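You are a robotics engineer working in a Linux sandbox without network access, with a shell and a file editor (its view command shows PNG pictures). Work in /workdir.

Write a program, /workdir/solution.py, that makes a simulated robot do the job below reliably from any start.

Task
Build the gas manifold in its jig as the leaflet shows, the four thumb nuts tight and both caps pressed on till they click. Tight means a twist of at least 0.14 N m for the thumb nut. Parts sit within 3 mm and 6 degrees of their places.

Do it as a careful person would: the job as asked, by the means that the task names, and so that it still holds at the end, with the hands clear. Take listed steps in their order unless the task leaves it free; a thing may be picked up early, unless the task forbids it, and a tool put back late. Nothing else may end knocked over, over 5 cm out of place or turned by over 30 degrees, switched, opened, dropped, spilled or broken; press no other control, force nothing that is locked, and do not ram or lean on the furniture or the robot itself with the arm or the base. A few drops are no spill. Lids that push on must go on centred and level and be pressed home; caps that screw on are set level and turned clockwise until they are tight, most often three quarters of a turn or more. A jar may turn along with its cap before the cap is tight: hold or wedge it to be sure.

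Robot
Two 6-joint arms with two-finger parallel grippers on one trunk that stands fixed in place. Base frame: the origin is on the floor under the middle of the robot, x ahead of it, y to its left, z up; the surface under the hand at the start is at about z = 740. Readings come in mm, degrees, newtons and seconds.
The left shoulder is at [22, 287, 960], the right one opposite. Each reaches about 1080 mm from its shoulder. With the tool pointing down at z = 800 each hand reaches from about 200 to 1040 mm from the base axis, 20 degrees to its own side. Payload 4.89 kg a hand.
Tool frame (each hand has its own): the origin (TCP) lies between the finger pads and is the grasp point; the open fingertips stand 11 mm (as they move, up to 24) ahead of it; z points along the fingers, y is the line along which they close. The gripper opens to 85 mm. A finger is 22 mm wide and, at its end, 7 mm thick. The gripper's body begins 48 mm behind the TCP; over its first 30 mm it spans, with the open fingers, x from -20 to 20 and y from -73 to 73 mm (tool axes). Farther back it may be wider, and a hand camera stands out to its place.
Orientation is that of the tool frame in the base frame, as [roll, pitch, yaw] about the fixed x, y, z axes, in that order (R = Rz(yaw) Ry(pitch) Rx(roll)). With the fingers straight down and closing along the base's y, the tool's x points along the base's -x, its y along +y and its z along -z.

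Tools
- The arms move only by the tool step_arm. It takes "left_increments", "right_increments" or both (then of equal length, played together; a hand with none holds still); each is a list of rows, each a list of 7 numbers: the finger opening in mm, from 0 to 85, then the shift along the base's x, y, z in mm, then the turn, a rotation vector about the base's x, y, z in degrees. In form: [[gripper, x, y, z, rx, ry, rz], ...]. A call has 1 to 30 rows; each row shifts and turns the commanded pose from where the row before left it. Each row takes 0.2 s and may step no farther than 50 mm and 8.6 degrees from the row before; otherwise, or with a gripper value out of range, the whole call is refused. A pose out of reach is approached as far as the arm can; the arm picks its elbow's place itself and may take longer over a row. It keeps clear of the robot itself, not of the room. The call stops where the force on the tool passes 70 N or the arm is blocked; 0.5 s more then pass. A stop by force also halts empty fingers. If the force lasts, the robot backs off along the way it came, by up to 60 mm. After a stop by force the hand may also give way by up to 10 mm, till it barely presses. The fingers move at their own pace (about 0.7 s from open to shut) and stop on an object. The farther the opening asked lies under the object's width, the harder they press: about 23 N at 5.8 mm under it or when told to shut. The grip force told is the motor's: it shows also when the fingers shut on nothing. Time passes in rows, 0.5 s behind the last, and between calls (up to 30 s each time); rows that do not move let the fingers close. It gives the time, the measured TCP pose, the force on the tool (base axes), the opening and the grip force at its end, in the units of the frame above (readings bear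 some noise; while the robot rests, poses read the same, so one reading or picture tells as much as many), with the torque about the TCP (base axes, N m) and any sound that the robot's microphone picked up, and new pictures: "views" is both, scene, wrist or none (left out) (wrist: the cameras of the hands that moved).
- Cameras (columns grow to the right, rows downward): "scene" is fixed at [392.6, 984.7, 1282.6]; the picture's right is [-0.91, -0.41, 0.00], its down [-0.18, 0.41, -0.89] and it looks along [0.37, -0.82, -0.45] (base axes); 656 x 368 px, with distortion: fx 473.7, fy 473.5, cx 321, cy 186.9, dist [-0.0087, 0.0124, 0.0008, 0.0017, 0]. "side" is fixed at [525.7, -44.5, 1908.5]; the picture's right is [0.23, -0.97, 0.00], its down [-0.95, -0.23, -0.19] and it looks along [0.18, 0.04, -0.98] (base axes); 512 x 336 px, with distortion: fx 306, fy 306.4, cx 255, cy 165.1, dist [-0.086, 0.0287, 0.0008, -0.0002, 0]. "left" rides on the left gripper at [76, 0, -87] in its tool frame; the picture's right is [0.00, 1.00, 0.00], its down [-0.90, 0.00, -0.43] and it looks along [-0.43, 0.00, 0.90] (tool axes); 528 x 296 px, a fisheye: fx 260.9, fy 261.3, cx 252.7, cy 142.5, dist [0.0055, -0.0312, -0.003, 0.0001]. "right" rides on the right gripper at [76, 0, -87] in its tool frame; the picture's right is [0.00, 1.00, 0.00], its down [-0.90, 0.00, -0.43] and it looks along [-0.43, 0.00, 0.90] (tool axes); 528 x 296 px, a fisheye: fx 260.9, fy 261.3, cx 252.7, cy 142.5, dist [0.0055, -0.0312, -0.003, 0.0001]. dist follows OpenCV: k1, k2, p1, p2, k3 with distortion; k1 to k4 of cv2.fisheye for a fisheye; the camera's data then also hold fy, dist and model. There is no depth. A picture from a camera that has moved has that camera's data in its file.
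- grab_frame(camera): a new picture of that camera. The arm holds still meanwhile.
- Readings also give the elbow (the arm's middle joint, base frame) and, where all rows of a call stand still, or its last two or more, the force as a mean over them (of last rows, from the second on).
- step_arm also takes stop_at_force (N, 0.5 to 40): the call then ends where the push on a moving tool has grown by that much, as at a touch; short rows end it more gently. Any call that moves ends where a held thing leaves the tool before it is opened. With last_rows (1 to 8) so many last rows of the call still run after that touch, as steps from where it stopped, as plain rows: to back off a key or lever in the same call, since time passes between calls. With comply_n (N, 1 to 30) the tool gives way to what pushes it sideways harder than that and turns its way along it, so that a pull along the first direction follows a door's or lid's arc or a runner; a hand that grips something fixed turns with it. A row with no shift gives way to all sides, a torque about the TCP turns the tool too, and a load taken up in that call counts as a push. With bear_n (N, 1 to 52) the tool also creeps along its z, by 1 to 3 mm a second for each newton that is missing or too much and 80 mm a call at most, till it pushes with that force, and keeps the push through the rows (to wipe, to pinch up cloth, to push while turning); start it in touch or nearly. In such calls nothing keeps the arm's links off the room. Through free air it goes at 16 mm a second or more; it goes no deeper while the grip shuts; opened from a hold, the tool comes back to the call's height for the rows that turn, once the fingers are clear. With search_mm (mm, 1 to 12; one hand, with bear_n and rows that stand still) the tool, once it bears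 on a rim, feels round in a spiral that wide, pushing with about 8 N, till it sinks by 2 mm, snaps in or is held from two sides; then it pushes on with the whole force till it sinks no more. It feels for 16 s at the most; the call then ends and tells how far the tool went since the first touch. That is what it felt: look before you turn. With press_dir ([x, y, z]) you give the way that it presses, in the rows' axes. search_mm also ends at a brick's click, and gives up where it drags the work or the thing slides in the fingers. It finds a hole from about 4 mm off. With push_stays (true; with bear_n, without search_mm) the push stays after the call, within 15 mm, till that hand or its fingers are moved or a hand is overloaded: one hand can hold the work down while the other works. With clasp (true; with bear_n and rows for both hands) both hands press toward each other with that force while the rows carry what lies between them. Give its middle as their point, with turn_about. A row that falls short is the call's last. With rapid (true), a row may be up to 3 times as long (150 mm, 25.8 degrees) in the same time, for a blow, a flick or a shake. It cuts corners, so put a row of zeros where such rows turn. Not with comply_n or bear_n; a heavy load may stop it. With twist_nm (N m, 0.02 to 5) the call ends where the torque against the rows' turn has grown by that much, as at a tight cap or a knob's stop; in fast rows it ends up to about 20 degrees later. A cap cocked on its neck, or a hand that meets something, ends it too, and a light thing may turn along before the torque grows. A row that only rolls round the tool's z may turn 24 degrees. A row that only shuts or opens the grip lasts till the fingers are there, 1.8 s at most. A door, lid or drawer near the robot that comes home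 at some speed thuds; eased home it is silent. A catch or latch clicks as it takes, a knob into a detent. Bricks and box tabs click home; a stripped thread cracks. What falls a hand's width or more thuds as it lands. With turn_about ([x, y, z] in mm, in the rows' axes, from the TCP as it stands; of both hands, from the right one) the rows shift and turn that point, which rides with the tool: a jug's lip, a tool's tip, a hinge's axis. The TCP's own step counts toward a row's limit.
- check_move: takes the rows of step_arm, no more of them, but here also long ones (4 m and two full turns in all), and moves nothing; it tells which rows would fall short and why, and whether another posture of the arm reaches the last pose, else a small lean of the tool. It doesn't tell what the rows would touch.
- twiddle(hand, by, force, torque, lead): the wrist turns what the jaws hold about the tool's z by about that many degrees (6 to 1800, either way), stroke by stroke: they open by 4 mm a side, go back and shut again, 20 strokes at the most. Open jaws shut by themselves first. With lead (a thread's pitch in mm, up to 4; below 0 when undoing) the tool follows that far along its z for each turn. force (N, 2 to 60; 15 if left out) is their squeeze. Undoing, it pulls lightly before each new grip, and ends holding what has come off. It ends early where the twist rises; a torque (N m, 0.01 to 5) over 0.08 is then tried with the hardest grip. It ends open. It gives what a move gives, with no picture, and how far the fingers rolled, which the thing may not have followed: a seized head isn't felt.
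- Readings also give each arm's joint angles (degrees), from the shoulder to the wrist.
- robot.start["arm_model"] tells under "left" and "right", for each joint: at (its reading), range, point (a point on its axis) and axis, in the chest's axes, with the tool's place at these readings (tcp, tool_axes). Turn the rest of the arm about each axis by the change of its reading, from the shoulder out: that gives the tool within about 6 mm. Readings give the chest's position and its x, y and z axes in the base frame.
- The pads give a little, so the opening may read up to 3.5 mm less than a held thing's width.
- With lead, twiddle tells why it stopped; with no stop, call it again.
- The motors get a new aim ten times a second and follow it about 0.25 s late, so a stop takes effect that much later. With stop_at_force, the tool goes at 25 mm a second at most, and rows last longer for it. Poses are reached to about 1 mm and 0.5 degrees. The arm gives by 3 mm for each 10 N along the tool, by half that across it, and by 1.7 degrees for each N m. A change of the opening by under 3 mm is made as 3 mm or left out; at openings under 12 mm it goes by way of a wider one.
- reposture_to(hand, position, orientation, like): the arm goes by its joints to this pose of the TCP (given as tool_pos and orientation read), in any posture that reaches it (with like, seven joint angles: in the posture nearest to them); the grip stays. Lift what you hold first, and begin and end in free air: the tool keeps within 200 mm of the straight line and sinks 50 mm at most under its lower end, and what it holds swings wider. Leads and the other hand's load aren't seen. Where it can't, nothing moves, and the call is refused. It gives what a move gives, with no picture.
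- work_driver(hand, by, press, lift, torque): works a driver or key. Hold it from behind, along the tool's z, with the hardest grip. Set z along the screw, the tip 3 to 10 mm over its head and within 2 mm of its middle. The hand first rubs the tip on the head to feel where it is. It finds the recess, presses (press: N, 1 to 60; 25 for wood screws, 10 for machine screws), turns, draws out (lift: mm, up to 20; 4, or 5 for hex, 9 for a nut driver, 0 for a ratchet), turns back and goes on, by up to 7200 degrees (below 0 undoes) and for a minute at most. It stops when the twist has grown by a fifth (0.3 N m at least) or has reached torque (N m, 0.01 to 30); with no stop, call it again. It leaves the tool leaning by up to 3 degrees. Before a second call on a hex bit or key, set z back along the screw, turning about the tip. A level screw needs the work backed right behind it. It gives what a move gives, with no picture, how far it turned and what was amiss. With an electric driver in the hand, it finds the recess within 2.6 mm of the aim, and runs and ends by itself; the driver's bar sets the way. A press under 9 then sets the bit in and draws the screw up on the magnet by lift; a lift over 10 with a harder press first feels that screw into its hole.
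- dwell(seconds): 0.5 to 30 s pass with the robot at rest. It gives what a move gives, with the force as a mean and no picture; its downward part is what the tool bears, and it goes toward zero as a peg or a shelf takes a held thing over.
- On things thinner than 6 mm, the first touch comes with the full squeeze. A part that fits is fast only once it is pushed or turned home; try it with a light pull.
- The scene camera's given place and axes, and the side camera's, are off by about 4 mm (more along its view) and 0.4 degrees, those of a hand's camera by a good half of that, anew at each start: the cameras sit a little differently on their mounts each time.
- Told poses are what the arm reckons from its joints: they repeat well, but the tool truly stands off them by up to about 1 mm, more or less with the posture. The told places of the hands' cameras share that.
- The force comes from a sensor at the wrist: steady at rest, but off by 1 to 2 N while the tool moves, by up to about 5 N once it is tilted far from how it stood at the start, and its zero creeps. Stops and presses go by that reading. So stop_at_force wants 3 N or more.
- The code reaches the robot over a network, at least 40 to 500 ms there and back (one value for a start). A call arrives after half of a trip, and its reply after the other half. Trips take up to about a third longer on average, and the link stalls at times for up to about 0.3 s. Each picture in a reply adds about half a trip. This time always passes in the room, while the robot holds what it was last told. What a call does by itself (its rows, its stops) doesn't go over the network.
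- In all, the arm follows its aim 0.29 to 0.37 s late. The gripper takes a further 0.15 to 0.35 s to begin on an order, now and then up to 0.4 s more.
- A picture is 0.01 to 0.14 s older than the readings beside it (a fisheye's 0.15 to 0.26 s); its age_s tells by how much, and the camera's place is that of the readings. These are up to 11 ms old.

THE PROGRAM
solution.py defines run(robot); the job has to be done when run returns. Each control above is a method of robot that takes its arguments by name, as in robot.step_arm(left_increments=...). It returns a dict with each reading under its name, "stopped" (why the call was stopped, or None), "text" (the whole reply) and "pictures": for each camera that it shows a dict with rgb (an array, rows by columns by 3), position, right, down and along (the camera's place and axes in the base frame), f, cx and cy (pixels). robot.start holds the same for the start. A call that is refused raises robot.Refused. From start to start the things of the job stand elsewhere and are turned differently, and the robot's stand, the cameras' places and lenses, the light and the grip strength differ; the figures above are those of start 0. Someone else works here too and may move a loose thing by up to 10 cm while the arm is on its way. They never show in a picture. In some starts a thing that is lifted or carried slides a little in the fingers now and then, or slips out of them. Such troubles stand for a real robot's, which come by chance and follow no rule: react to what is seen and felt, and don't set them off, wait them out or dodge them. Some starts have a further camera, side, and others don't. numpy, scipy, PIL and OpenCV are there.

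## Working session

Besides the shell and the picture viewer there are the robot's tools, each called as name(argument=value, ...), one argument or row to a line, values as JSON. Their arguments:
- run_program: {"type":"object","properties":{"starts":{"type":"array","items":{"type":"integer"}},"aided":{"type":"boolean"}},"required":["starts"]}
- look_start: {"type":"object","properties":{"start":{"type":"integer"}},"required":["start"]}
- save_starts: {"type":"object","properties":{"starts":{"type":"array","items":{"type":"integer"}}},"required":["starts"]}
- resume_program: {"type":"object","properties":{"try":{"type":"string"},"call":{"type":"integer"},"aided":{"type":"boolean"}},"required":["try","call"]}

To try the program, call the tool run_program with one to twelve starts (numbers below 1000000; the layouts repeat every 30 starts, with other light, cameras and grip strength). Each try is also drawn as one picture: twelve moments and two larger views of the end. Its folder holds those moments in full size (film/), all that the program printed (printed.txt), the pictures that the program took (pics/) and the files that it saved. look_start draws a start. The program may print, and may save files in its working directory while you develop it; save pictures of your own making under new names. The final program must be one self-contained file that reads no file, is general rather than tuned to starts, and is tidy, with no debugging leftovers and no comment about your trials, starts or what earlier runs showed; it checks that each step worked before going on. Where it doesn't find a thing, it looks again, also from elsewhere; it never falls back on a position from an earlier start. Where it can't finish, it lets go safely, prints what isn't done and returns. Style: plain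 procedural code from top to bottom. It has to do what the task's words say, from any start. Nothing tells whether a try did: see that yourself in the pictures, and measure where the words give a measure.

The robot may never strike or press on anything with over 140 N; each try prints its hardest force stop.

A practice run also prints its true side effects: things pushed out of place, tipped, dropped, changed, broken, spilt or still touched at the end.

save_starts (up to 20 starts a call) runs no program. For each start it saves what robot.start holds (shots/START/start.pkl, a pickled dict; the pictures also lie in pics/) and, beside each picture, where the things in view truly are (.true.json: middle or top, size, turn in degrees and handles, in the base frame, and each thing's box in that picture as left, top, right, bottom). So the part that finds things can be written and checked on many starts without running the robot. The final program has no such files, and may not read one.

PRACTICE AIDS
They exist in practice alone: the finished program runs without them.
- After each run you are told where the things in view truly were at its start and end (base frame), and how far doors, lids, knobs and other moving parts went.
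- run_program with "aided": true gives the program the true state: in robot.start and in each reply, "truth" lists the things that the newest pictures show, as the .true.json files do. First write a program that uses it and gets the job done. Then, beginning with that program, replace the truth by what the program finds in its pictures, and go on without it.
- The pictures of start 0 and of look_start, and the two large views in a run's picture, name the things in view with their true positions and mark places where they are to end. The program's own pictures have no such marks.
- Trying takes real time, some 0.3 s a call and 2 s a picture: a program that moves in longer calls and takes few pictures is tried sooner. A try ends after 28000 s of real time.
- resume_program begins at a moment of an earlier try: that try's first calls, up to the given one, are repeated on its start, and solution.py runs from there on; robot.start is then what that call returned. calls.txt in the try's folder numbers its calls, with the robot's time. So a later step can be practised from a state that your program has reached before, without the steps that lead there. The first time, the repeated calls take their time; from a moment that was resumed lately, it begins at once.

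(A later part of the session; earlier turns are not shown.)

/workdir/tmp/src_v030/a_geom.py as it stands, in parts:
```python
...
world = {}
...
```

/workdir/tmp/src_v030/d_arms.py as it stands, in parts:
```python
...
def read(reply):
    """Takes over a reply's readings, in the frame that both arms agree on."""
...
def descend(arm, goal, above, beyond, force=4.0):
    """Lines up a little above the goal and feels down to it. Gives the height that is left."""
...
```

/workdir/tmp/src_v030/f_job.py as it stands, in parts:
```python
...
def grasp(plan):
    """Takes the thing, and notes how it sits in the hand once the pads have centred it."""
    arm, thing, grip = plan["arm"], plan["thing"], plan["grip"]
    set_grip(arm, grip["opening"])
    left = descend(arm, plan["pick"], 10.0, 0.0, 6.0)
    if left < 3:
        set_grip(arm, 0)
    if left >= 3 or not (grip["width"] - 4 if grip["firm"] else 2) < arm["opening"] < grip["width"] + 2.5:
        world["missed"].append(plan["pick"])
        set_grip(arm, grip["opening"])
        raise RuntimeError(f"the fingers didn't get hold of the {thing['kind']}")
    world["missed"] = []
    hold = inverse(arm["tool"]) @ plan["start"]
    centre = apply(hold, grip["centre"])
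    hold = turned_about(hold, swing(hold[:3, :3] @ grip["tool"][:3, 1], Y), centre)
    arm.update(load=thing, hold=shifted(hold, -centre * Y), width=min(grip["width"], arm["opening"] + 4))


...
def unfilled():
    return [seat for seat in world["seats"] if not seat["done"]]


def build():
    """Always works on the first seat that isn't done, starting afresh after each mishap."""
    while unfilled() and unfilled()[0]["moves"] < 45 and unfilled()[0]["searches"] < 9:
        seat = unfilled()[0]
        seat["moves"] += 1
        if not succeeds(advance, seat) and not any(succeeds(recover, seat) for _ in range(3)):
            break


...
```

```bash
cd /workdir; cat src/b_models.py; cat tmp/kt.py | head -80
```

```text
# ---------------------------------------------------------------- the things of the job

POCKETS = (112.5, 37.5, -37.5, -112.5)
PLATE_TOP, VALVE_TOP, REST_TOP, TRAY_TOP, PEG_SHOULDER, SPIGOT_TOP = 12.0, 38.0, 33.3, 8.0, 22.0, 36.0
STUD, TEST_POINT, INLET, TUBE = 19.5, 145.5, -197.0, 17.2
NUT_TOP, THREAD_LENGTH, THREAD_LEAD, TIGHT = 74.85, 4.7, 0.8, 0.2
WIDE_OPEN, GAP = 70, 9


def jig_blocks():
    """The blue pockets, pipe rests and end stop. The origin lies amid the pockets."""
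    solids = [extrude([(181.4, 12), (191.6, 12), (191.6, 59), (185.2, 59), (181.4, 53.4)], 0, -12, 12)]
    for s in (-1, 1):
        wall = np.array([(0, 12), (6, 12), (6, 19), (1.4, 19), (0, 16.6)]) * (s, 1)
        for y in POCKETS:
            solids += [extrude(wall + (y + s * 12.6, 0), 0, -33.6, 33.6),
                       extrude(wall + (s * 27.6, 0), 1, y - 12.6, y + 12.6)]
        ear = np.array([(22.9, REST_TOP), (29.8, REST_TOP), (29.8, 45), (25.65, 45), (22.9, 40.6)])
        solids.append(box((-29.8, 29.8), (s * 149.2, s * 170.8), (12, REST_TOP)))
        solids += [extrude(ear * (side, 1), 1, s * 149.2, s * 170.8) for side in (-1, 1)]
    return solids


def jig_shape():
    screws = [(x, y, PLATE_TOP + 0.5, 4.35) for x in (-57, 57) for y in (-213.5, 188.5)]
    return shape([box((-65, 65), (-221.5, 196.5), (0, PLATE_TOP))] + jig_blocks(), screws, 3.0)


def tray_shape():
    solids = [box((-49.4, 49.4), (-84.5, 84.5), (0, TRAY_TOP))]
    for y in (-60, -20, 20, 60):
        solids += [rod(2, (-26, y), TRAY_TOP, PEG_SHOULDER, 4.3), rod(2, (-26, y), PEG_SHOULDER, 28, 3),
                   rod(2, (22.4, y), TRAY_TOP, 16, 2)]
    return shape(solids, [(x, y, TRAY_TOP + 0.5, 4.35) for x in (-41, 41) for y in (-76.2, 76.2)], 3.0)


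def valve_shape():
    """The long spindle points along -x."""
    def slab(x, y, z, chamfer):
        corners = [(x - chamfer, -y), (x, chamfer - y), (x, y - chamfer), (x - chamfer, y)]
        return [(s * u, s * v, z) for s in (1, -1) for u, v in corners]
    axis = (0, 16.3)
    return shape([np.array([slab(26.9, 12, 0, 2), slab(26.9, 12, 24, 2)]),
                  np.array([slab(26.9, 12, 24, 2), slab(24.9, 10, 26, 0.8)]),
                  rod(0, axis, -26.9, -36, 7.7), rod(0, axis, -36, -58.3, 3.6),
                  rod(0, axis, 26.9, 34, 6.6), rod(0, axis, 34, 43.2, 5), rod(2, (0, 0), 26, SPIGOT_TOP, 3.2),
                  rod(2, (-STUD, 0), 26, 35, 2.35), rod(2, (STUD, 0), 26, 40, 2.5)])


def saddle_shape():
    solids = [box((-6, 6), (-9, 9), (21.15, 23))]
    for s in (-1, 1):
        solids += [box((s * 9.05, s * 10.9), (-9, 9), (0, 17.5)), box((s * 10.9, s * 13.5), (-9, 9), (0, 1.85)),
                   extrude([(s * 10.9, 17.5), (s * 6, 23), (s * 5.3, 21.15), (s * 9.05, 16.8)], 1, -9, 9),
                   rod(2, (s * STUD, 0), 0, 1.85, 8.17)]
    return shape(solids)


def pipe_shape():
    """The origin lies between the feet, and the closed end points along +y."""
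    def section(a):
        return [(u, INLET + 13 - (13 + v) * np.sin(a), TUBE + 13 - (13 + v) * np.cos(a))
                for u, v in circle((0, 0), 8.2)]
    cuts = np.linspace(INLET + 13, 172, 10)
    solids = [rod(1, (0, TUBE), start, end, 8.2) for start, end in zip(cuts, cuts[1:])]
    solids += [np.array([section(a), section(a + np.pi / 6)]) for a in np.arange(3) * np.pi / 6]
    solids += [box((-22, 22), (y - 7.5, y + 7.5), (0, 2)) for y in (-160, 160)]
    return shape(solids + [rod(1, (0, TUBE), 172, 181, 8.8), rod(2, (0, INLET), TUBE + 13, 45, 8.2),
                           rod(2, (0, INLET), 45, 66.5, 10), rod(2, (0, TEST_POINT), 22, 29, 7),
                           rod(2, (0, TEST_POINT), 29, 41.5, 4.2)], spacing=3.0)


def fingertip(opening):
    """How far the fingertips stand ahead of the TCP."""
    return float(np.interp(opening, [0, 20, 30, 40, 60, 85], [23.8, 24.1, 23.3, 22.1, 18.7, 10.5]))


@functools.lru_cache(None)
def gripper(opening):
    """Shapes of the fingers, of their links and of the bulk of the hand, in the tool frame."""
    y, z = opening / 2, fingertip(opening)
    knuckle = np.interp(opening, [0, 40, 85], [62, 67, 72]), np.interp(opening, [0, 40, 85], [-62, -72, -90])
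    fingers, links = [], []
    for s in (-1, 1):
        fingers += [box((-11, 11), (s * y, s * (y + 7)), (z - 38, z)),
                    box((-9, 9), (s * (y + 7), s * (y + 12.5)), (z - 38, z - 5))]
        follower = [(y - 1, z - 38), (y + 13, z - 38), (y + 34, z - 45), (y + 36, z - 56), (y - 1, z - 56)]
        coupler = [(y + 34, z - 45), knuckle, (knuckle[0] - 14, knuckle[1]), (y + 22, z - 52)]
        inner = [(y - 1, z - 46), (y + 14, z - 46), (24, -80), (5, -80)]
        links += [extrude(np.array(outline) * (s, 1), 0, -half, half)
                  for outline, half in ((follower, 14), (coupler, 12), (inner, 19.5))]
    links.append(box((-15, 15), (-25, 25), (-70, -48)))
    bulk = [box((-20, 20), (-40, 40), (-100, -66)), rod(2, (0, 0), -200, -100, 40),
            box((-55, -29), (-19, 19), (-120, -80)),
            extrude([(64, -94), (89, -82), (100, -105), (38, -126), (38, -114)], 1, -14, 14)]
    return {"tips": shape(fingers, spacing=3.5)["points"], "in_view": shape(fingers + links, spacing=50.0),
            "bulk": shape(links + bulk, spacing=12.0)["points"]}


def pinches(centre, width, closing, tilts, holds, roll=0, firm=True):
    """Grips that close along an axis of the part and come from above it, or tilted about that axis.

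    A hold tells how far the pads reach past the centre, how far they stand aside, and its cost.
    The part may turn in a grip that isn't firm, so that one is no good for seating it.
    """
    grips = []
    for tilt in tilts:
        rolled = turn(roll * np.cross(closing, UP))
        z = rolled @ turn(tilt * closing) @ -UP
        for y in (rolled @ closing, rolled @ -closing):
            x = np.cross(y, z)
            for depth, aside, cost in holds:
                tcp = centre + (depth - fingertip(width)) * z + aside * x
                grips.append({"tool": pose(tcp, np.c_[x, y, z]), "width": width, "opening": width + GAP * (width > 0),
                              "cost": cost, "centre": np.array(centre, float), "firm": firm})
    return grips


def finger_stands():
    """Ways to stand a fingertip on the floor just behind the origin, to push along x."""
    grips = []
    for width, yaw, tilt, side, aside in itertools.product((0, 45, 65, 85), range(0, 360, 90), (0, 15, -15, 35, -35),
                                                           (1, -1), (0, 4, -4)):
        rotation = turn(yaw * UP) @ turn((180 + tilt) * Y)
        across = side * (width / 2 + np.array([0 if width else -7, 7]))
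        tip = np.array([(x, y, fingertip(width)) for x in (-11, 11) for y in across]) @ rotation.T
        tcp = -tip[:, 0].max(), aside - tip[:, 1].mean(), 1.5 - tip[:, 2].min()
        grips.append({"tool": pose(tcp, rotation), "width": width, "opening": width, "firm": False,
                      "cost": abs(aside) / 3 + abs(tilt) / 10 + 15 / np.ptp(tip[:, 1])})
    return grips


def rest(down, rank, leans=((0, 0, 0),)):
    """A way to lie. Rank counts the regrips back to upright; let go at one of the leans, it falls this way."""
    return {"down": unit(np.array(down, float)), "rank": rank, "leans": leans}


def grip_table(grips, symmetry):
    """Grips that hold again after each turn by the symmetry."""
    table = {key + "s": np.array([grip[key] for grip in grips]) for key in ("tool", "width", "opening", "cost", "firm")}
    return dict(table, grips=grips, symmetry=symmetry, turns=np.array([yawed(a) for a in range(0, 360, symmetry)]))


def part(body, paint, symmetry, rests, grips, entry, drop, push):
    """entry: height over the seat where it meets its guides; drop: how far it may fall home; push: newtons."""
    return dict(grip_table(grips, symmetry), body=body, paint=paint, rests=rests, entry=entry, drop=drop, push=push)


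def cap_part(paint, radius, height, entry):
    body = shape([rod(2, (0, 0), 0, height - 1, radius), rod(2, (0, 0), height - 1, height, radius, radius - 1)])
    grips = pinches((0, 0, height - 7), 2 * radius, Y, (0, 8, 16, 24, 32, 45), [(4, 0, 0), (0, 0, 1)])
    grips += pinches((0, 0, height / 2), 2 * radius, Y, (45, 57, 68, 112, 123, 135),
                     [(3, 0, 2), (1, 0, 2.5), (-2, 0, 4)], firm=False)
    return part(body, paint, 15, [rest(-UP, 0, [0 * Y, 22 * Y, -22 * Y]), rest(X, 1), rest(UP, 2)], grips, entry, 0, 26)


def make_parts():
    """For each kind of part: its shape and paint, the ways that it may lie and the grips that hold it."""
    corners = [(2, 7, 2), (2, -7, 2)]
    valve = pinches((0, 0, 17), 24, Y, (0, 10, -10, 20, -20, 30, -30, 40, -40), [(6, 0, 0), (1, 0, 1)])
    seal = pinches((0, 0, 2), 14, Y, (0, 8, 16, 24, 32), [(3.2, 0, 0), (3, 6, 0.8), (3, -6, 0.8), (1.2, 0, 3)])
    seal += pinches((0, 0, 2), 14, Y, (0,), [(1.2, 6, 4), (1.2, -6, 4)])
    seal += pinches((0, 0, 2), 14, Y, (60, 75, 90, 105, 120), [(2, 0, 2)] + corners, firm=False)
    saddle = pinches((0, 0, 17), 18, Y, (0, 10, 20, 30, 40, 48), [(2, 0, 0), (-1, 0, 1)])
    saddle += pinches((0, 0, 12), 18, Y, (55, 70, 85, 100, 115, 130, 145, 180), [(3, 0, 1)] + corners)
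    nut = pinches((0, 0, 30), 22, Y, (0, 20, 28, 35, 42, 50), [(4, 0, 0), (1.5, 0, 1)] + corners)
    nut += pinches((0, 0, 30), 22, Y, (62, 77, 95, 112, 125, 137), [(4, 0, 3), (2, 7, 3.5), (2, -7, 3.5)])
    nut += pinches((0, 0, 17.5), 35, Y, (0,), [(0, 0, 4), (0, 7, 4), (0, -7, 4), (-2, 9, 5), (-2, -9, 5)], 90)
    nut += pinches((0, 0, 9), 11, Y, (105, 125, 145), [(2, 0, 1), (2, 7, 2), (2, -7, 2)])
    pipe = []
    for side in (-1, 1):
        for tilt in side * np.array([66, 78, 90]):
            beside_studs = np.array([0, 2 * side, 28]) + turn(tilt * X) @ (11 * side * Y)
            valve += pinches(beside_studs, 44, X, (tilt,), [(0, 0, 3)], firm=False)
        saddle += pinches((0, 2.5 * side, 13), 21.8, X, side * np.array([8, 22, 34, 45, 56, 66]),
                          [(2, 0, 3), (0, 0, 3.5)])
        saddle += pinches((0, 0, 14), 21.8, X, side * np.array([56, 68, 80]), [(2, 0, 3), (0, 0, 3.5)], firm=False)
    for roll in (0, 10, -10, 20, -20, 30, -30, 70, -70):
        pipe += pinches((0, -12, TUBE), 17, X, (0, 12, -12, 24, -24), [(8, 0, 0), (4, 0, 1)], roll)
    return {
        "valve": part(valve_shape(), "brass", 360,
                      [rest(-UP, 0, [0 * X, 22 * X, -22 * X]), rest(Y, 1), rest(-Y, 1)], valve, 7, 2, 10),
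        "seal": part(shape([rod(2, (0, 0), 0, 4, 7)]), "red", 15,
                     [rest(-UP, 0, [0 * Y, 30 * Y, -30 * Y, 45 * Y, -45 * Y]), rest(X, 1)], seal, 10, 4, 6),
        "pipe": part(pipe_shape(), "black", 360,
                     [rest(-UP, 0, [0 * Y, 40 * Y, -40 * Y]), rest((65, 0, 12), 1), rest((-65, 0, 12), 1)],
                     pipe, 19, 1, 12),
        "saddle": part(saddle_shape(), "brass", 180,
                       [rest(-UP, 0, [0 * Y, 20 * Y, 40 * Y, 25 * X, -25 * X]), rest(Y, 1),
                        rest((0.7, 0, 0.72), 1), rest(UP, 2)],
                       saddle, 18, 7.5, 8),
        "nut": part(shape([rod(2, (0, 0), 0, 25, 5.5), rod(2, (0, 0), 25, 35, 11)]), "brass", 15,
                    [rest((25, 0, -5.5), 0, [0 * Y, 20 * Y]), rest(X, 1, ()), rest(UP, 1), rest(-UP, 1)],
                    nut, 7.5, 0, 6),
        "test point cap": cap_part("green", 7.45, 17, 10.5),
        "inlet cap": cap_part("yellow", 13.4, 18, 13),
    }


def make_seats():
    """Where the parts go in the jig's frame, in the leaflet's order. A nut's seat is the top of its thread."""
    places = [("valve", (0, y, PLATE_TOP)) for y in POCKETS] + [("seal", (0, y, VALVE_TOP)) for y in POCKETS]
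    places += [("pipe", (0, 0, REST_TOP))] + [("saddle", (0, y, VALVE_TOP)) for y in POCKETS]
    places += [("nut", (STUD, y, NUT_TOP + THREAD_LENGTH - 35)) for y in POCKETS]
    places += [("test point cap", (0, TEST_POINT, 64.5)), ("inlet cap", (0, INLET, 87))]
    return [{"kind": kind, "place": np.array(place, float), "thing": None, "done": False,
             "moves": 0, "searches": 0, "looks": 0} for kind, place in places]


JIG, JIG_BLOCKS, TRAY, PARTS = jig_shape(), shape(jig_blocks()), tray_shape(), make_parts()
LEAFLET = shape([extrude([(0, 0), (190, 0), (150, 260)], 1, -210, 210)], spacing=8.0)
TRAY_SEALS = shape([rod(2, (-26, y), PEG_SHOULDER, PEG_SHOULDER + 4, 6) for y in (-60, -20, 20, 60)])
VALVE_BLOCK = shape([box((-27, 27), (-12, 12), (0, 26))], spacing=50.0)
PIPE_INLET = shape([rod(2, (0, INLET), TUBE, 66.5, 8)])
PROBE = grip_table([grip for a in (0, 3, 6) for grip in pinches((0, 0, 0), 0, Y, (a,), [(-0.19 * a, 0, a)])], 30)
TWIST = grip_table([grip for a in (0, 1.5, 3) for grip in pinches((0, 0, 30), 22, Y, (a,), [(3.5, 0, a)])], 30)
SWEEP = grip_table(finger_stands(), 360)


import sys,os
exec(open('vt.py').read().split("if __name__")[0])
class Fake:
    class Refused(Exception): pass
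    def __init__(s): s.p={'left':hand_at((520,520,1000)),'right':hand_at((520,-520,1000))}; s.o={'left':85,'right':85}; s.t=0; s.w=0; s.low=99; s.spare=99; s.roll=0
    def rep(s,**k):
        r={'stopped':None,**k}
        for a in world['arms']:
            n=a['name']; r[n+'_tool_pos']=s.p[n][:3,3]-a['offset']; r[n+'_orientation']=Rotation.from_matrix(s.p[n][:3,:3]).as_euler('xyz',degrees=True); r[n+'_opening']=s.o[n]
        return r
    def step_arm(s,**k):
        n='left' if 'left_increments' in k else 'right'; rows=np.array(k[n+'_increments']); a=world['arms'][n=='right']
        assert 1<=len(rows)<=30 and np.linalg.norm(rows[:,1:4],axis=1).max()<=50 and np.linalg.norm(rows[:,4:],axis=1).max()<=8.6,rows
        for w in rows:
            q=posture(a,s.p[n])[1]
            s.p[n]=pose(s.p[n][:3,3]+w[1:4],turn(w[4:])@s.p[n][:3,:3]); sp,ro=posture(a,s.p[n])[:2]; s.spare=min(s.spare,sp); s.roll=max(s.roll,abs(ro)); assert abs(ro-q)<30
        s.o[n]=max(rows[-1,0],s.w if rows[-1,0]==0 else 0); s.t+=.2*len(rows)+.75
        if 'bear_n' in k: s.t+=5
        return s.rep()
    def twiddle(s,**k): return s.rep(**{'stopped':'torque','fingers rolled':720})
def hand(arm, tool):
    a = attitude(tool); return f"{arm['name'][0]} t{angle(tool[:3,2],-UP):.0f} y{a[5]:.0f}"
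def look(arm):
    F.t+=.5; v={'arm':arm}; world['last_view']=v; return v
def inspect(plan):
    arm=use(plan['arm']); arm['grip']=WIDE_OPEN; N['inspect']+=1
    for h in(85,38): travel(arm,shifted(plan['pick'],h*UP)); v=look(arm)
    plan['thing']['found_with']=v
jig_in=lambda v:world['jig']
shows_seated=lambda a,t,s:True
_g=grasp
def grasp(p):
    F.w=p['grip']['width']; _g(p); N['grasp']+=1
    if 'lying' in p or p['cost']>4 or V: print('    ','relay' if 'lying' in p else 'direct',p['thing']['kind'],bbc(p['thing']['kind'],p['start']).round(),f"{p['cost']:.1f}",hand(p['arm'],p['pick']),'->',p['goal'][:3,3].round(),hand(p['arm'],p['goal']@p['turn']@p['grip']['tool']))
_h=height_error
def height_error(seat,*a):
    F.w=0; _h(seat,*a); world['clicked']=True; return -THREAD_LENGTH*(seat['kind']=='nut')
def search(seat): raise KeyError(seat['kind'])
_print=print
def print(*a,**k):
    if not str(a[0]).endswith('done'): _print(*a,**k)
def setup(i):
    f=f'w{i}.pkl'
    if not os.path.exists(f):
        runs=[d for d in glob.glob(f'/workdir/runs/01[456]_start{i}')]
        if runs:
            G={}; exec('import pickle\n'+open('rp.py').read().split('NAME=')[1].split('\n',1)[1].replace('def setup','def setup_r'),globals())
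            S=setup_r(os.path.basename(runs[0]))[2]; C=[]
        else:
            S,C,T=load(i); find_jig(S); calibrate(S+C); map_table(S+C)
        for v in S+C: mark_parts(v)
        find_things(S+C)
        for t in world['things']: t['found_with']={}
        world['last_view']=None; pickle.dump(world,open(f,'wb'))
    world.clear(); world.update(pickle.load(open(f,'rb'))); world.update(seats=make_seats(),missed=[],lost=None,upset=False,clicked=False,last_view=None,chest=np.array([0,0,960.]))
def play(seats):
    global F,N
    F=world['robot']=Fake(); read(F.rep()); N={'inspect':0,'grasp':0}; t=time.time()
    for seat in seats:
        try:
            for k in range(12):
                advance(seat)
                if seat['done']: break
            else: print('   LOOP',seat['kind'])
        except (KeyError,RuntimeError) as e: print('   FAIL',seat['kind'],seat['place'],repr(e),[bbc(t['kind'],t['pose']).round() for t in loose(seat['kind'])])
    print(f'  {N} sim {F.t:.0f} cpu {time.time()-t:.0f} spare {F.spare:.1f} roll {F.roll:.0f}',flush=True)
V=os.environ.get('V')
if __name__=='__main__':
  for i in map(int,sys.argv[1:]):
    setup(i); print(i,world['jig'][:2,3].round()); play(world['seats'])
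```

```bash
cd /workdir; python - <<'E'
s=open('src/f_job.py').read()
s=s.replace('''unfilled()[0]["moves"] < 45''','''unfilled()[0]["moves"] < 90''')
s=s.replace('''    """Takes the thing, and notes how it sits in the hand once the pads have centred it."""''','''    """Takes the thing, deeper after a miss, and notes how it sits in the hand once the pads have centred it."""''')
s=s.replace('''    left = descend(arm, plan["pick"], 10.0, 0.0, 6.0)
    if left < 3:''','''    left = descend(arm, plan["pick"], 10.0, min(len(world["missed"]), 1.5), 6.0)
    if left < 3:''')
open('src/f_job.py','w').write(s)
E
diff -r src tmp/src_v030; ./build.sh final; cd tmp; export OMP_NUM_THREADS=1; timeout 500 python kt.py 3 17
```

```text
diff -r src/f_job.py tmp/src_v030/f_job.py
173c173
<     """Takes the thing, deeper after a miss, and notes how it sits in the hand once the pads have centred it."""
---
>     """Takes the thing, and notes how it sits in the hand once the pads have centred it."""
176c176
<     left = descend(arm, plan["pick"], 10.0, min(len(world["missed"]), 1.5), 6.0)
---
>     left = descend(arm, plan["pick"], 10.0, 0.0, 6.0)
435c435
<     while unfilled() and unfilled()[0]["moves"] < 90 and unfilled()[0]["searches"] < 9:
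---
>     while unfilled() and unfilled()[0]["moves"] < 45 and unfilled()[0]["searches"] < 9:
1904 solution.py
3 [805. 112.]
  {'inspect': 19, 'grasp': 19} sim 918 cpu 12 spare 12.6 roll 155
17 [805.  12.]
     direct pipe [964. -61. 773.] 4.2 r t16 y92 -> [805.  12. 773.] r t16 y91
     direct saddle [1023. -311.  751.] 6.4 r t22 y12 -> [ 804. -101.  778.] r t22 y90
     relay nut [ 881. -191.  749.] 12.9 r t12 y1 -> [685. -96. 745.] r t12 y-30
     relay nut [1013. -402.  749.] 8.8 r t27 y-8 -> [685. -96. 745.] r t27 y60
  {'inspect': 21, 'grasp': 21} sim 964 cpu 24 spare 4.1 roll 153
```

```bash
cd /workdir; grep -n "fingers didn't" -B7 runs/030_start75/log.txt | cut -c1-220 | head -120
```

```text
162-[1066 c611 p123]   found nut [1047. -365.  749.] tilt 78 s0.79 shown 1.00
163-[1066 c611 p123]   found nut [ 851. -221.  749.] tilt 78 s0.69 true-est [-0.9 -0.9  0. ] tilt 77 shown 0.90
164-[1066 c611 p123] things 19 True
165-[1066 c611 p123] plan direct 5.1 seal [ 831. -237.  750.] tilt 0 s0.85 true-est [-0.8 -0.9  3.9] tilt 45 | r [ 827. -241.  773.] tilt 0 cam 0.0 yaw 45 -> r [ 799. -100.  803.] tilt 0 cam -0.0 yaw -0
166-[1079 c615 p125]   found seal [ 831. -236.  750.] tilt 0 s0.87 true-est [-1.3 -2.2  3.9] tilt 45 shown 1.00
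167-[1079 c615 p125] plan direct 4.1 seal [ 831. -236.  750.] tilt 0 s0.87 true-est [-1.3 -2.2  3.9] tilt 45 | r [ 827. -240.  773.] tilt 0 cam -0.0 yaw 45 -> r [ 799. -100.  803.] tilt 0 cam -0.0 yaw -0
168-[1091 c622 p125]   descend left 0.2 lateral [-0.4  0.1]
169:[1094 c624 p125] ## the fingers didn't get hold of the seal
--
201-[1378 c771 p151]   descend left -0.1 lateral [ 0.3 -0.8]
202-[1379 c772 p151]   grasp opening 12.8
203-[1398 c782 p151]   descend left -0.8 lateral [-0.4  0.1]
204-[1401 c784 p151] plan direct 4.1 seal [ 694. -120.  742.] tilt 0 s0.81 true-est [21.  1.  4.] tilt 90 | r [ 694. -120.  765.] tilt 0 cam 0.0 yaw 15 -> r [ 805. -100.  803.] tilt 0 cam -0.0 yaw 15
205-[1414 c790 p153]   found seal [ 693. -119.  742.] tilt 0 s0.90 true-est [-0.6 -1.2  0. ] tilt 180 shown 1.00
206-[1414 c790 p153] plan direct 3.1 seal [ 693. -119.  742.] tilt 0 s0.90 true-est [-0.6 -1.2  0. ] tilt 180 | r [ 693. -119.  765.] tilt 0 cam -0.0 yaw 15 -> r [ 805. -100.  803.] tilt 0 cam -0.0 yaw 15
207-[1428 c798 p153]   descend left 0.6 lateral [-0.   0.9]
208:[1435 c800 p153] ## the fingers didn't get hold of the seal
--
220-[1558 c879 p165]   descend left -0.9 lateral [0.1 0.4]
221-[1563 c883 p166]   seated True seal [805. -25. 780.] tilt 0 s0.87
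222-[1572 c889 p167]   descend left -0.9 lateral [ 0.1 -0.6]
223-[1573 c890 p167] plan direct 4.1 seal [ 693. -119.  742.] tilt 0 s0.90 | r [ 693. -119.  765.] tilt 0 cam 0.0 yaw -0 -> r [ 805. -100.  803.] tilt 0 cam -0.0 yaw 15
224-[1585 c896 p169]   found seal [ 692. -118.  742.] tilt 0 s0.90 shown 1.00
225-[1585 c896 p169] plan direct 3.1 seal [ 692. -118.  742.] tilt 0 s0.90 | r [ 692. -118.  765.] tilt 0 cam -0.0 yaw -0 -> r [ 805. -100.  803.] tilt 0 cam -0.0 yaw 15
226-[1596 c901 p169]   descend left 0.6 lateral [ 0.4 -0.3]
227:[1603 c903 p169] ## the fingers didn't get hold of the seal
--
239-[1710 c969 p181]   descend left -0.7 lateral [ 0.7 -0.1]
240-[1714 c973 p182]   seated True seal [805. -25. 780.] tilt 0 s0.87
241-[1722 c978 p183]   descend left -1.2 lateral [0.2 0. ]
242-[1723 c979 p183] plan direct 4.1 seal [ 692. -118.  742.] tilt 0 s0.90 | r [ 692. -118.  765.] tilt 0 cam -0.0 yaw 30 -> r [ 805. -100.  803.] tilt 0 cam -0.0 yaw 15
243-[1736 c985 p185]   found seal [ 694. -121.  742.] tilt 0 s0.90 shown 1.00
244-[1736 c985 p185] plan direct 3.2 seal [ 694. -121.  742.] tilt 0 s0.90 | r [ 694. -121.  765.] tilt 0 cam 0.0 yaw 30 -> r [ 805. -100.  803.] tilt 0 cam -0.0 yaw 15
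245-[1747 c991 p185]   descend left 0.2 lateral [0.  0.2]
246:[1750 c993 p185] ## the fingers didn't get hold of the seal
```

run_program(
  starts=[1057,1059,1071,1078],
)

```text
start 1057: the program ran to its end; ended at 2072 s after 834 calls; force stops 0; side effects: none; picture: runs/031_start1057/film.png
truly, at the start (base frame, mm): manifold pipe middle [923.0, 73.0, 773.0], turned -93.0 degrees; stud valve middle [916.0, 385.0, 760.0], turned -23.0 degrees; spigot seal middle [814.0, -215.0, 764.0], turned -90.0 degrees; pipe saddle middle [957.0, -240.0, 752.0], turned -132.0 degrees; stud valve middle [679.0, 244.0, 760.0], turned 16.0 degrees; spigot seal middle [814.0, -255.0, 764.0], turned -90.0 degrees; pipe saddle middle [983.0, -390.0, 752.0], turned -151.0 degrees; stud valve middle [756.0, 566.0, 760.0], turned -122.0 degrees; spigot seal middle [814.0, -295.0, 764.0], turned -90.0 degrees; pipe saddle middle [687.0, -87.0, 752.0], turned 74.0 degrees; stud valve middle [673.0, 101.0, 760.0], turned -49.0 degrees; spigot seal middle [814.0, -335.0, 764.0], turned -90.0 degrees; pipe saddle middle [676.0, -146.0, 752.0], turned 60.0 degrees; thumb nut middle [868.0, -345.0, 757.0], turned -175.0 degrees; thumb nut middle [1028.0, -231.0, 749.0], turned 12.0 degrees; thumb nut middle [726.0, -216.0, 749.0], turned -117.0 degrees
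truly, at the end (base frame, mm): manifold pipe middle [805.0, 49.0, 807.0], turned -90.0 degrees; stud valve middle [797.0, 25.0, 772.0], turned -89.0 degrees; pipe saddle middle [805.0, 25.0, 790.0], turned -88.0 degrees; stud valve middle [797.0, -50.0, 772.0], turned -89.0 degrees; spigot seal middle [805.0, 99.0, 780.0], turned -75.0 degrees; pipe saddle middle [805.0, -50.0, 790.0], turned -89.0 degrees; stud valve middle [797.0, 175.0, 772.0], turned -89.0 degrees; pipe saddle middle [805.0, 99.0, 790.0], turned 92.0 degrees; stud valve middle [798.0, 100.0, 772.0], turned -89.0 degrees; pipe saddle middle [805.0, 175.0, 790.0], turned 91.0 degrees; thumb nut middle [824.0, -50.0, 797.0], turned 168.0 degrees; thumb nut middle [824.0, 25.0, 797.0], turned 120.0 degrees; thumb nut middle [825.0, 100.0, 797.0], turned 2.0 degrees; thumb nut middle [824.0, 175.0, 797.0], turned -170.0 degrees; inlet dust cap middle [805.0, -134.0, 836.0], turned 53.0 degrees; test point cap middle [805.0, 208.0, 813.0], turned 161.0 degrees
valve at 112 mm: done
valve at 38 mm: done
valve at -38 mm: done
valve at -112 mm: done
seal at 112 mm: done
seal at 38 mm: done
seal at -38 mm: done
seal at -112 mm: done
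pipe at 0 mm: done
saddle at 112 mm: done
saddle at 38 mm: done
saddle at -38 mm: done
saddle at -112 mm: done
nut at 112 mm: done
nut at 38 mm: done
nut at -38 mm: done
nut at -112 mm: done
test point cap at 146 mm: done
inlet cap at -197 mm: done
The manifold is built.

start 1059: the program ran to its end; ended at 2111 s after 867 calls; force stops 0; side effects: none; picture: runs/031_start1059/film.png
truly, at the start (base frame, mm): manifold pipe middle [912.0, 170.0, 773.0], turned -89.0 degrees; stud valve middle [720.0, 528.0, 760.0], turned -167.0 degrees; spigot seal middle [814.0, -115.0, 764.0], turned -90.0 degrees; pipe saddle middle [681.0, 7.0, 752.0], turned 116.0 degrees; stud valve middle [793.0, 441.0, 760.0], turned -6.0 degrees; spigot seal middle [814.0, -155.0, 764.0], turned -90.0 degrees; pipe saddle middle [964.0, -178.0, 752.0], turned -120.0 degrees; stud valve middle [960.0, 550.0, 760.0], turned -132.0 degrees; spigot seal middle [814.0, -195.0, 764.0], turned -90.0 degrees; pipe saddle middle [978.0, -102.0, 752.0], turned -87.0 degrees; stud valve middle [682.0, 316.0, 760.0], turned -174.0 degrees; spigot seal middle [814.0, -235.0, 764.0], turned -90.0 degrees; pipe saddle middle [705.0, -113.0, 752.0], turned 75.0 degrees; thumb nut middle [1003.0, 45.0, 749.0], turned 34.0 degrees; thumb nut middle [982.0, -17.0, 749.0], turned -35.0 degrees; thumb nut middle [851.0, -158.0, 757.0], turned 101.0 degrees
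truly, at the end (base frame, mm): manifold pipe middle [805.0, 149.0, 807.0], turned -90.0 degrees; stud valve middle [797.0, 125.0, 772.0], turned -89.0 degrees; pipe saddle middle [804.0, 200.0, 790.0], turned 91.0 degrees; stud valve middle [797.0, 275.0, 772.0], turned -89.0 degrees; spigot seal middle [805.0, 275.0, 780.0], turned -66.0 degrees; pipe saddle middle [805.0, 125.0, 790.0], turned -89.0 degrees; stud valve middle [798.0, 50.0, 772.0], turned -89.0 degrees; pipe saddle middle [805.0, 49.0, 790.0], turned -88.0 degrees; stud valve middle [797.0, 200.0, 772.0], turned -89.0 degrees; pipe saddle middle [804.0, 275.0, 790.0], turned 91.0 degrees; thumb nut middle [824.0, 275.0, 797.0], turned 55.0 degrees; thumb nut middle [825.0, 50.0, 797.0], turned 148.0 degrees; thumb nut middle [824.0, 200.0, 797.0], turned 178.0 degrees; thumb nut middle [824.0, 125.0, 797.0], turned -154.0 degrees; inlet dust cap middle [806.0, -35.0, 836.0], turned 36.0 degrees; test point cap middle [804.0, 307.0, 813.0], turned -9.0 degrees
valve at 112 mm: done
valve at 38 mm: done
valve at -38 mm: done
valve at -112 mm: done
seal at 112 mm: done
seal at 38 mm: done
seal at -38 mm: done
seal at -112 mm: done
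pipe at 0 mm: done
saddle at 112 mm: done
saddle at 38 mm: done
saddle at -38 mm: done
saddle at -112 mm: done
nut at 112 mm: done
nut at 38 mm: done
nut at -38 mm: done
nut at -112 mm: done
test point cap at 146 mm: done
inlet cap at -197 mm: done
The manifold is built.

start 1071: the program ran to its end; ended at 2056 s after 880 calls; force stops 0; side effects: none; picture: runs/031_start1071/film.png
truly, at the start (base frame, mm): manifold pipe middle [956.0, 79.0, 773.0], turned 96.0 degrees; stud valve middle [683.0, 51.0, 760.0], turned -162.0 degrees; pipe saddle middle [945.0, -301.0, 752.0], turned -57.0 degrees; stud valve middle [665.0, 199.0, 760.0], turned 57.0 degrees; pipe saddle middle [978.0, -237.0, 752.0], turned -148.0 degrees; stud valve middle [929.0, 542.0, 760.0], turned 62.0 degrees; pipe saddle middle [668.0, -411.0, 752.0], turned 100.0 degrees; stud valve middle [774.0, 337.0, 760.0], turned -107.0 degrees; pipe saddle middle [691.0, -119.0, 752.0], turned 111.0 degrees; thumb nut middle [737.0, -288.0, 749.0], turned -179.0 degrees; thumb nut middle [728.0, -412.0, 749.0], turned 148.0 degrees; thumb nut middle [674.0, -300.0, 749.0], turned -117.0 degrees; thumb nut middle [726.0, -186.0, 749.0], turned 126.0 degrees; inlet dust cap middle [910.0, 319.0, 749.0], turned 89.0 degrees; test point cap middle [851.0, 282.0, 748.0], turned 71.0 degrees
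truly, at the end (base frame, mm): manifold pipe middle [805.0, 49.0, 807.0], turned -90.0 degrees; stud valve middle [797.0, 100.0, 772.0], turned -89.0 degrees; pipe saddle middle [805.0, 25.0, 790.0], turned -89.0 degrees; stud valve middle [798.0, 25.0, 772.0], turned -89.0 degrees; spigot seal middle [805.0, 100.0, 780.0], turned -73.0 degrees; pipe saddle middle [805.0, -50.0, 790.0], turned -88.0 degrees; stud valve middle [797.0, -50.0, 772.0], turned -89.0 degrees; pipe saddle middle [804.0, 100.0, 790.0], turned 91.0 degrees; stud valve middle [797.0, 175.0, 772.0], turned -89.0 degrees; pipe saddle middle [805.0, 174.0, 790.0], turned 91.0 degrees; thumb nut middle [824.0, 100.0, 797.0], turned -153.0 degrees; thumb nut middle [824.0, 175.0, 797.0], turned -175.0 degrees; thumb nut middle [825.0, 25.0, 797.0], turned 10.0 degrees; thumb nut middle [824.0, -50.0, 797.0], turned -54.0 degrees; inlet dust cap middle [805.0, -134.0, 836.0], turned 60.0 degrees; test point cap middle [805.0, 208.0, 813.0], turned -7.0 degrees
valve at 112 mm: done
valve at 38 mm: done
valve at -38 mm: done
valve at -112 mm: done
seal at 112 mm: done
seal at 38 mm: done
seal at -38 mm: done
seal at -112 mm: done
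pipe at 0 mm: done
saddle at 112 mm: done
saddle at 38 mm: done
saddle at -38 mm: done
saddle at -112 mm: done
nut at 112 mm: done
nut at 38 mm: done
nut at -38 mm: done
nut at -112 mm: done
test point cap at 146 mm: done
inlet cap at -197 mm: done
The manifold is built.

start 1078: the program ran to its end; ended at 2178 s after 901 calls; force stops 0; side effects: none; picture: runs/031_start1078/film.png
truly, at the start (base frame, mm): manifold pipe middle [941.0, 212.0, 773.0], turned -89.0 degrees; stud valve middle [679.0, 336.0, 760.0], turned 177.0 degrees; spigot seal middle [814.0, -65.0, 764.0], turned -90.0 degrees; pipe saddle middle [874.0, -266.0, 752.0], turned -161.0 degrees; stud valve middle [698.0, 474.0, 760.0], turned 136.0 degrees; spigot seal middle [814.0, -105.0, 764.0], turned -90.0 degrees; pipe saddle middle [722.0, -144.0, 752.0], turned -41.0 degrees; stud valve middle [1070.0, 459.0, 760.0], turned 97.0 degrees; spigot seal middle [814.0, -145.0, 764.0], turned -90.0 degrees; pipe saddle middle [762.0, -310.0, 752.0], turned 155.0 degrees; stud valve middle [777.0, 638.0, 760.0], turned 129.0 degrees; spigot seal middle [814.0, -185.0, 764.0], turned -90.0 degrees; pipe saddle middle [1040.0, -122.0, 752.0], turned 134.0 degrees; thumb nut middle [955.0, -18.0, 749.0], turned -8.0 degrees; thumb nut middle [652.0, -227.0, 749.0], turned -122.0 degrees; thumb nut middle [742.0, -50.0, 749.0], turned 109.0 degrees
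truly, at the end (base frame, mm): manifold pipe middle [805.0, 199.0, 807.0], turned -90.0 degrees; stud valve middle [797.0, 325.0, 772.0], turned -89.0 degrees; pipe saddle middle [805.0, 174.0, 790.0], turned -89.0 degrees; stud valve middle [797.0, 250.0, 772.0], turned -89.0 degrees; spigot seal middle [805.0, 325.0, 780.0], turned -65.0 degrees; pipe saddle middle [805.0, 324.0, 790.0], turned -89.0 degrees; stud valve middle [797.0, 100.0, 772.0], turned -89.0 degrees; pipe saddle middle [805.0, 249.0, 790.0], turned 91.0 degrees; stud valve middle [797.0, 175.0, 772.0], turned -89.0 degrees; pipe saddle middle [804.0, 100.0, 790.0], turned 91.0 degrees; thumb nut middle [824.0, 100.0, 797.0], turned -136.0 degrees; thumb nut middle [824.0, 250.0, 797.0], turned -153.0 degrees; thumb nut middle [824.0, 175.0, 797.0], turned 65.0 degrees; thumb nut middle [824.0, 325.0, 797.0], turned -10.0 degrees; inlet dust cap middle [804.0, 16.0, 836.0], turned -162.0 degrees; test point cap middle [805.0, 358.0, 813.0], turned -125.0 degrees
valve at 112 mm: done
valve at 38 mm: done
valve at -38 mm: done
valve at -112 mm: done
seal at 112 mm: done
seal at 38 mm: done
seal at -38 mm: done
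seal at -112 mm: done
pipe at 0 mm: done
saddle at 112 mm: done
saddle at 38 mm: done
saddle at -38 mm: done
saddle at -112 mm: done
nut at 112 mm: done
nut at 38 mm: done
nut at -38 mm: done
nut at -112 mm: done
test point cap at 146 mm: done
inlet cap at -197 mm: done
The manifold is built.
```

```bash
cd /workdir; cp solution.py tmp/solution_v031.py; cp -r src tmp/src_v031; cat tmp/endview.py | head -30; python tmp/endview.py 031_start1057 031_start1059 031_start1071 031_start1078; for r in 1057 1059 1071 1078; do grep -c twiddle runs/031_start$r/calls.txt; done; grep twiddle runs/031_start1057/calls.txt | cut -c1-260 | head -20
```

```text
import sys, glob, os, re, numpy as np
from PIL import Image, ImageDraw
runs = sys.argv[1:]
rows = []
for r in runs:
    pics = sorted(glob.glob(f"/workdir/runs/{r}/pics/*.png"), key=lambda p: int(os.path.basename(p).split("_")[0]))[-2:]
    last = sorted(glob.glob(f"/workdir/runs/{r}/film/*.png"))[-1]
    ims = [Image.open(p).convert("RGB") for p in pics]
    f = Image.open(last).convert("RGB")
    w, h = f.size
    f = f.crop((int(w*.3), int(h*.2), int(w*.7), int(h*.8))).resize((350, 296), Image.LANCZOS)
    row = Image.new("RGB", (528*2+350, 296))
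    for i, im in enumerate(ims + [f]):
        row.paste(im, (528*i, 0))
    ImageDraw.Draw(row).text((4, 4), r, fill=(255, 255, 0))
    rows.append(np.array(row))
Image.fromarray(np.vstack(rows)).save("/workdir/tmp/endview.png")
20
20
20
20
542 975.1 s twiddle
547 1032.3 s twiddle
552 1089.8 s twiddle
557 1109.0 s twiddle
559 1124.0 s twiddle
604 1237.7 s twiddle
607 1287.3 s twiddle
612 1340.9 s twiddle
614 1360.1 s twiddle
616 1375.4 s twiddle
669 1510.3 s twiddle
674 1567.5 s twiddle
676 1620.5 s twiddle
678 1636.2 s twiddle
683 1654.6 s twiddle
727 1777.4 s twiddle
732 1834.6 s twiddle
737 1891.3 s twiddle
742 1910.3 s twiddle
747 1929.0 s twiddle
```

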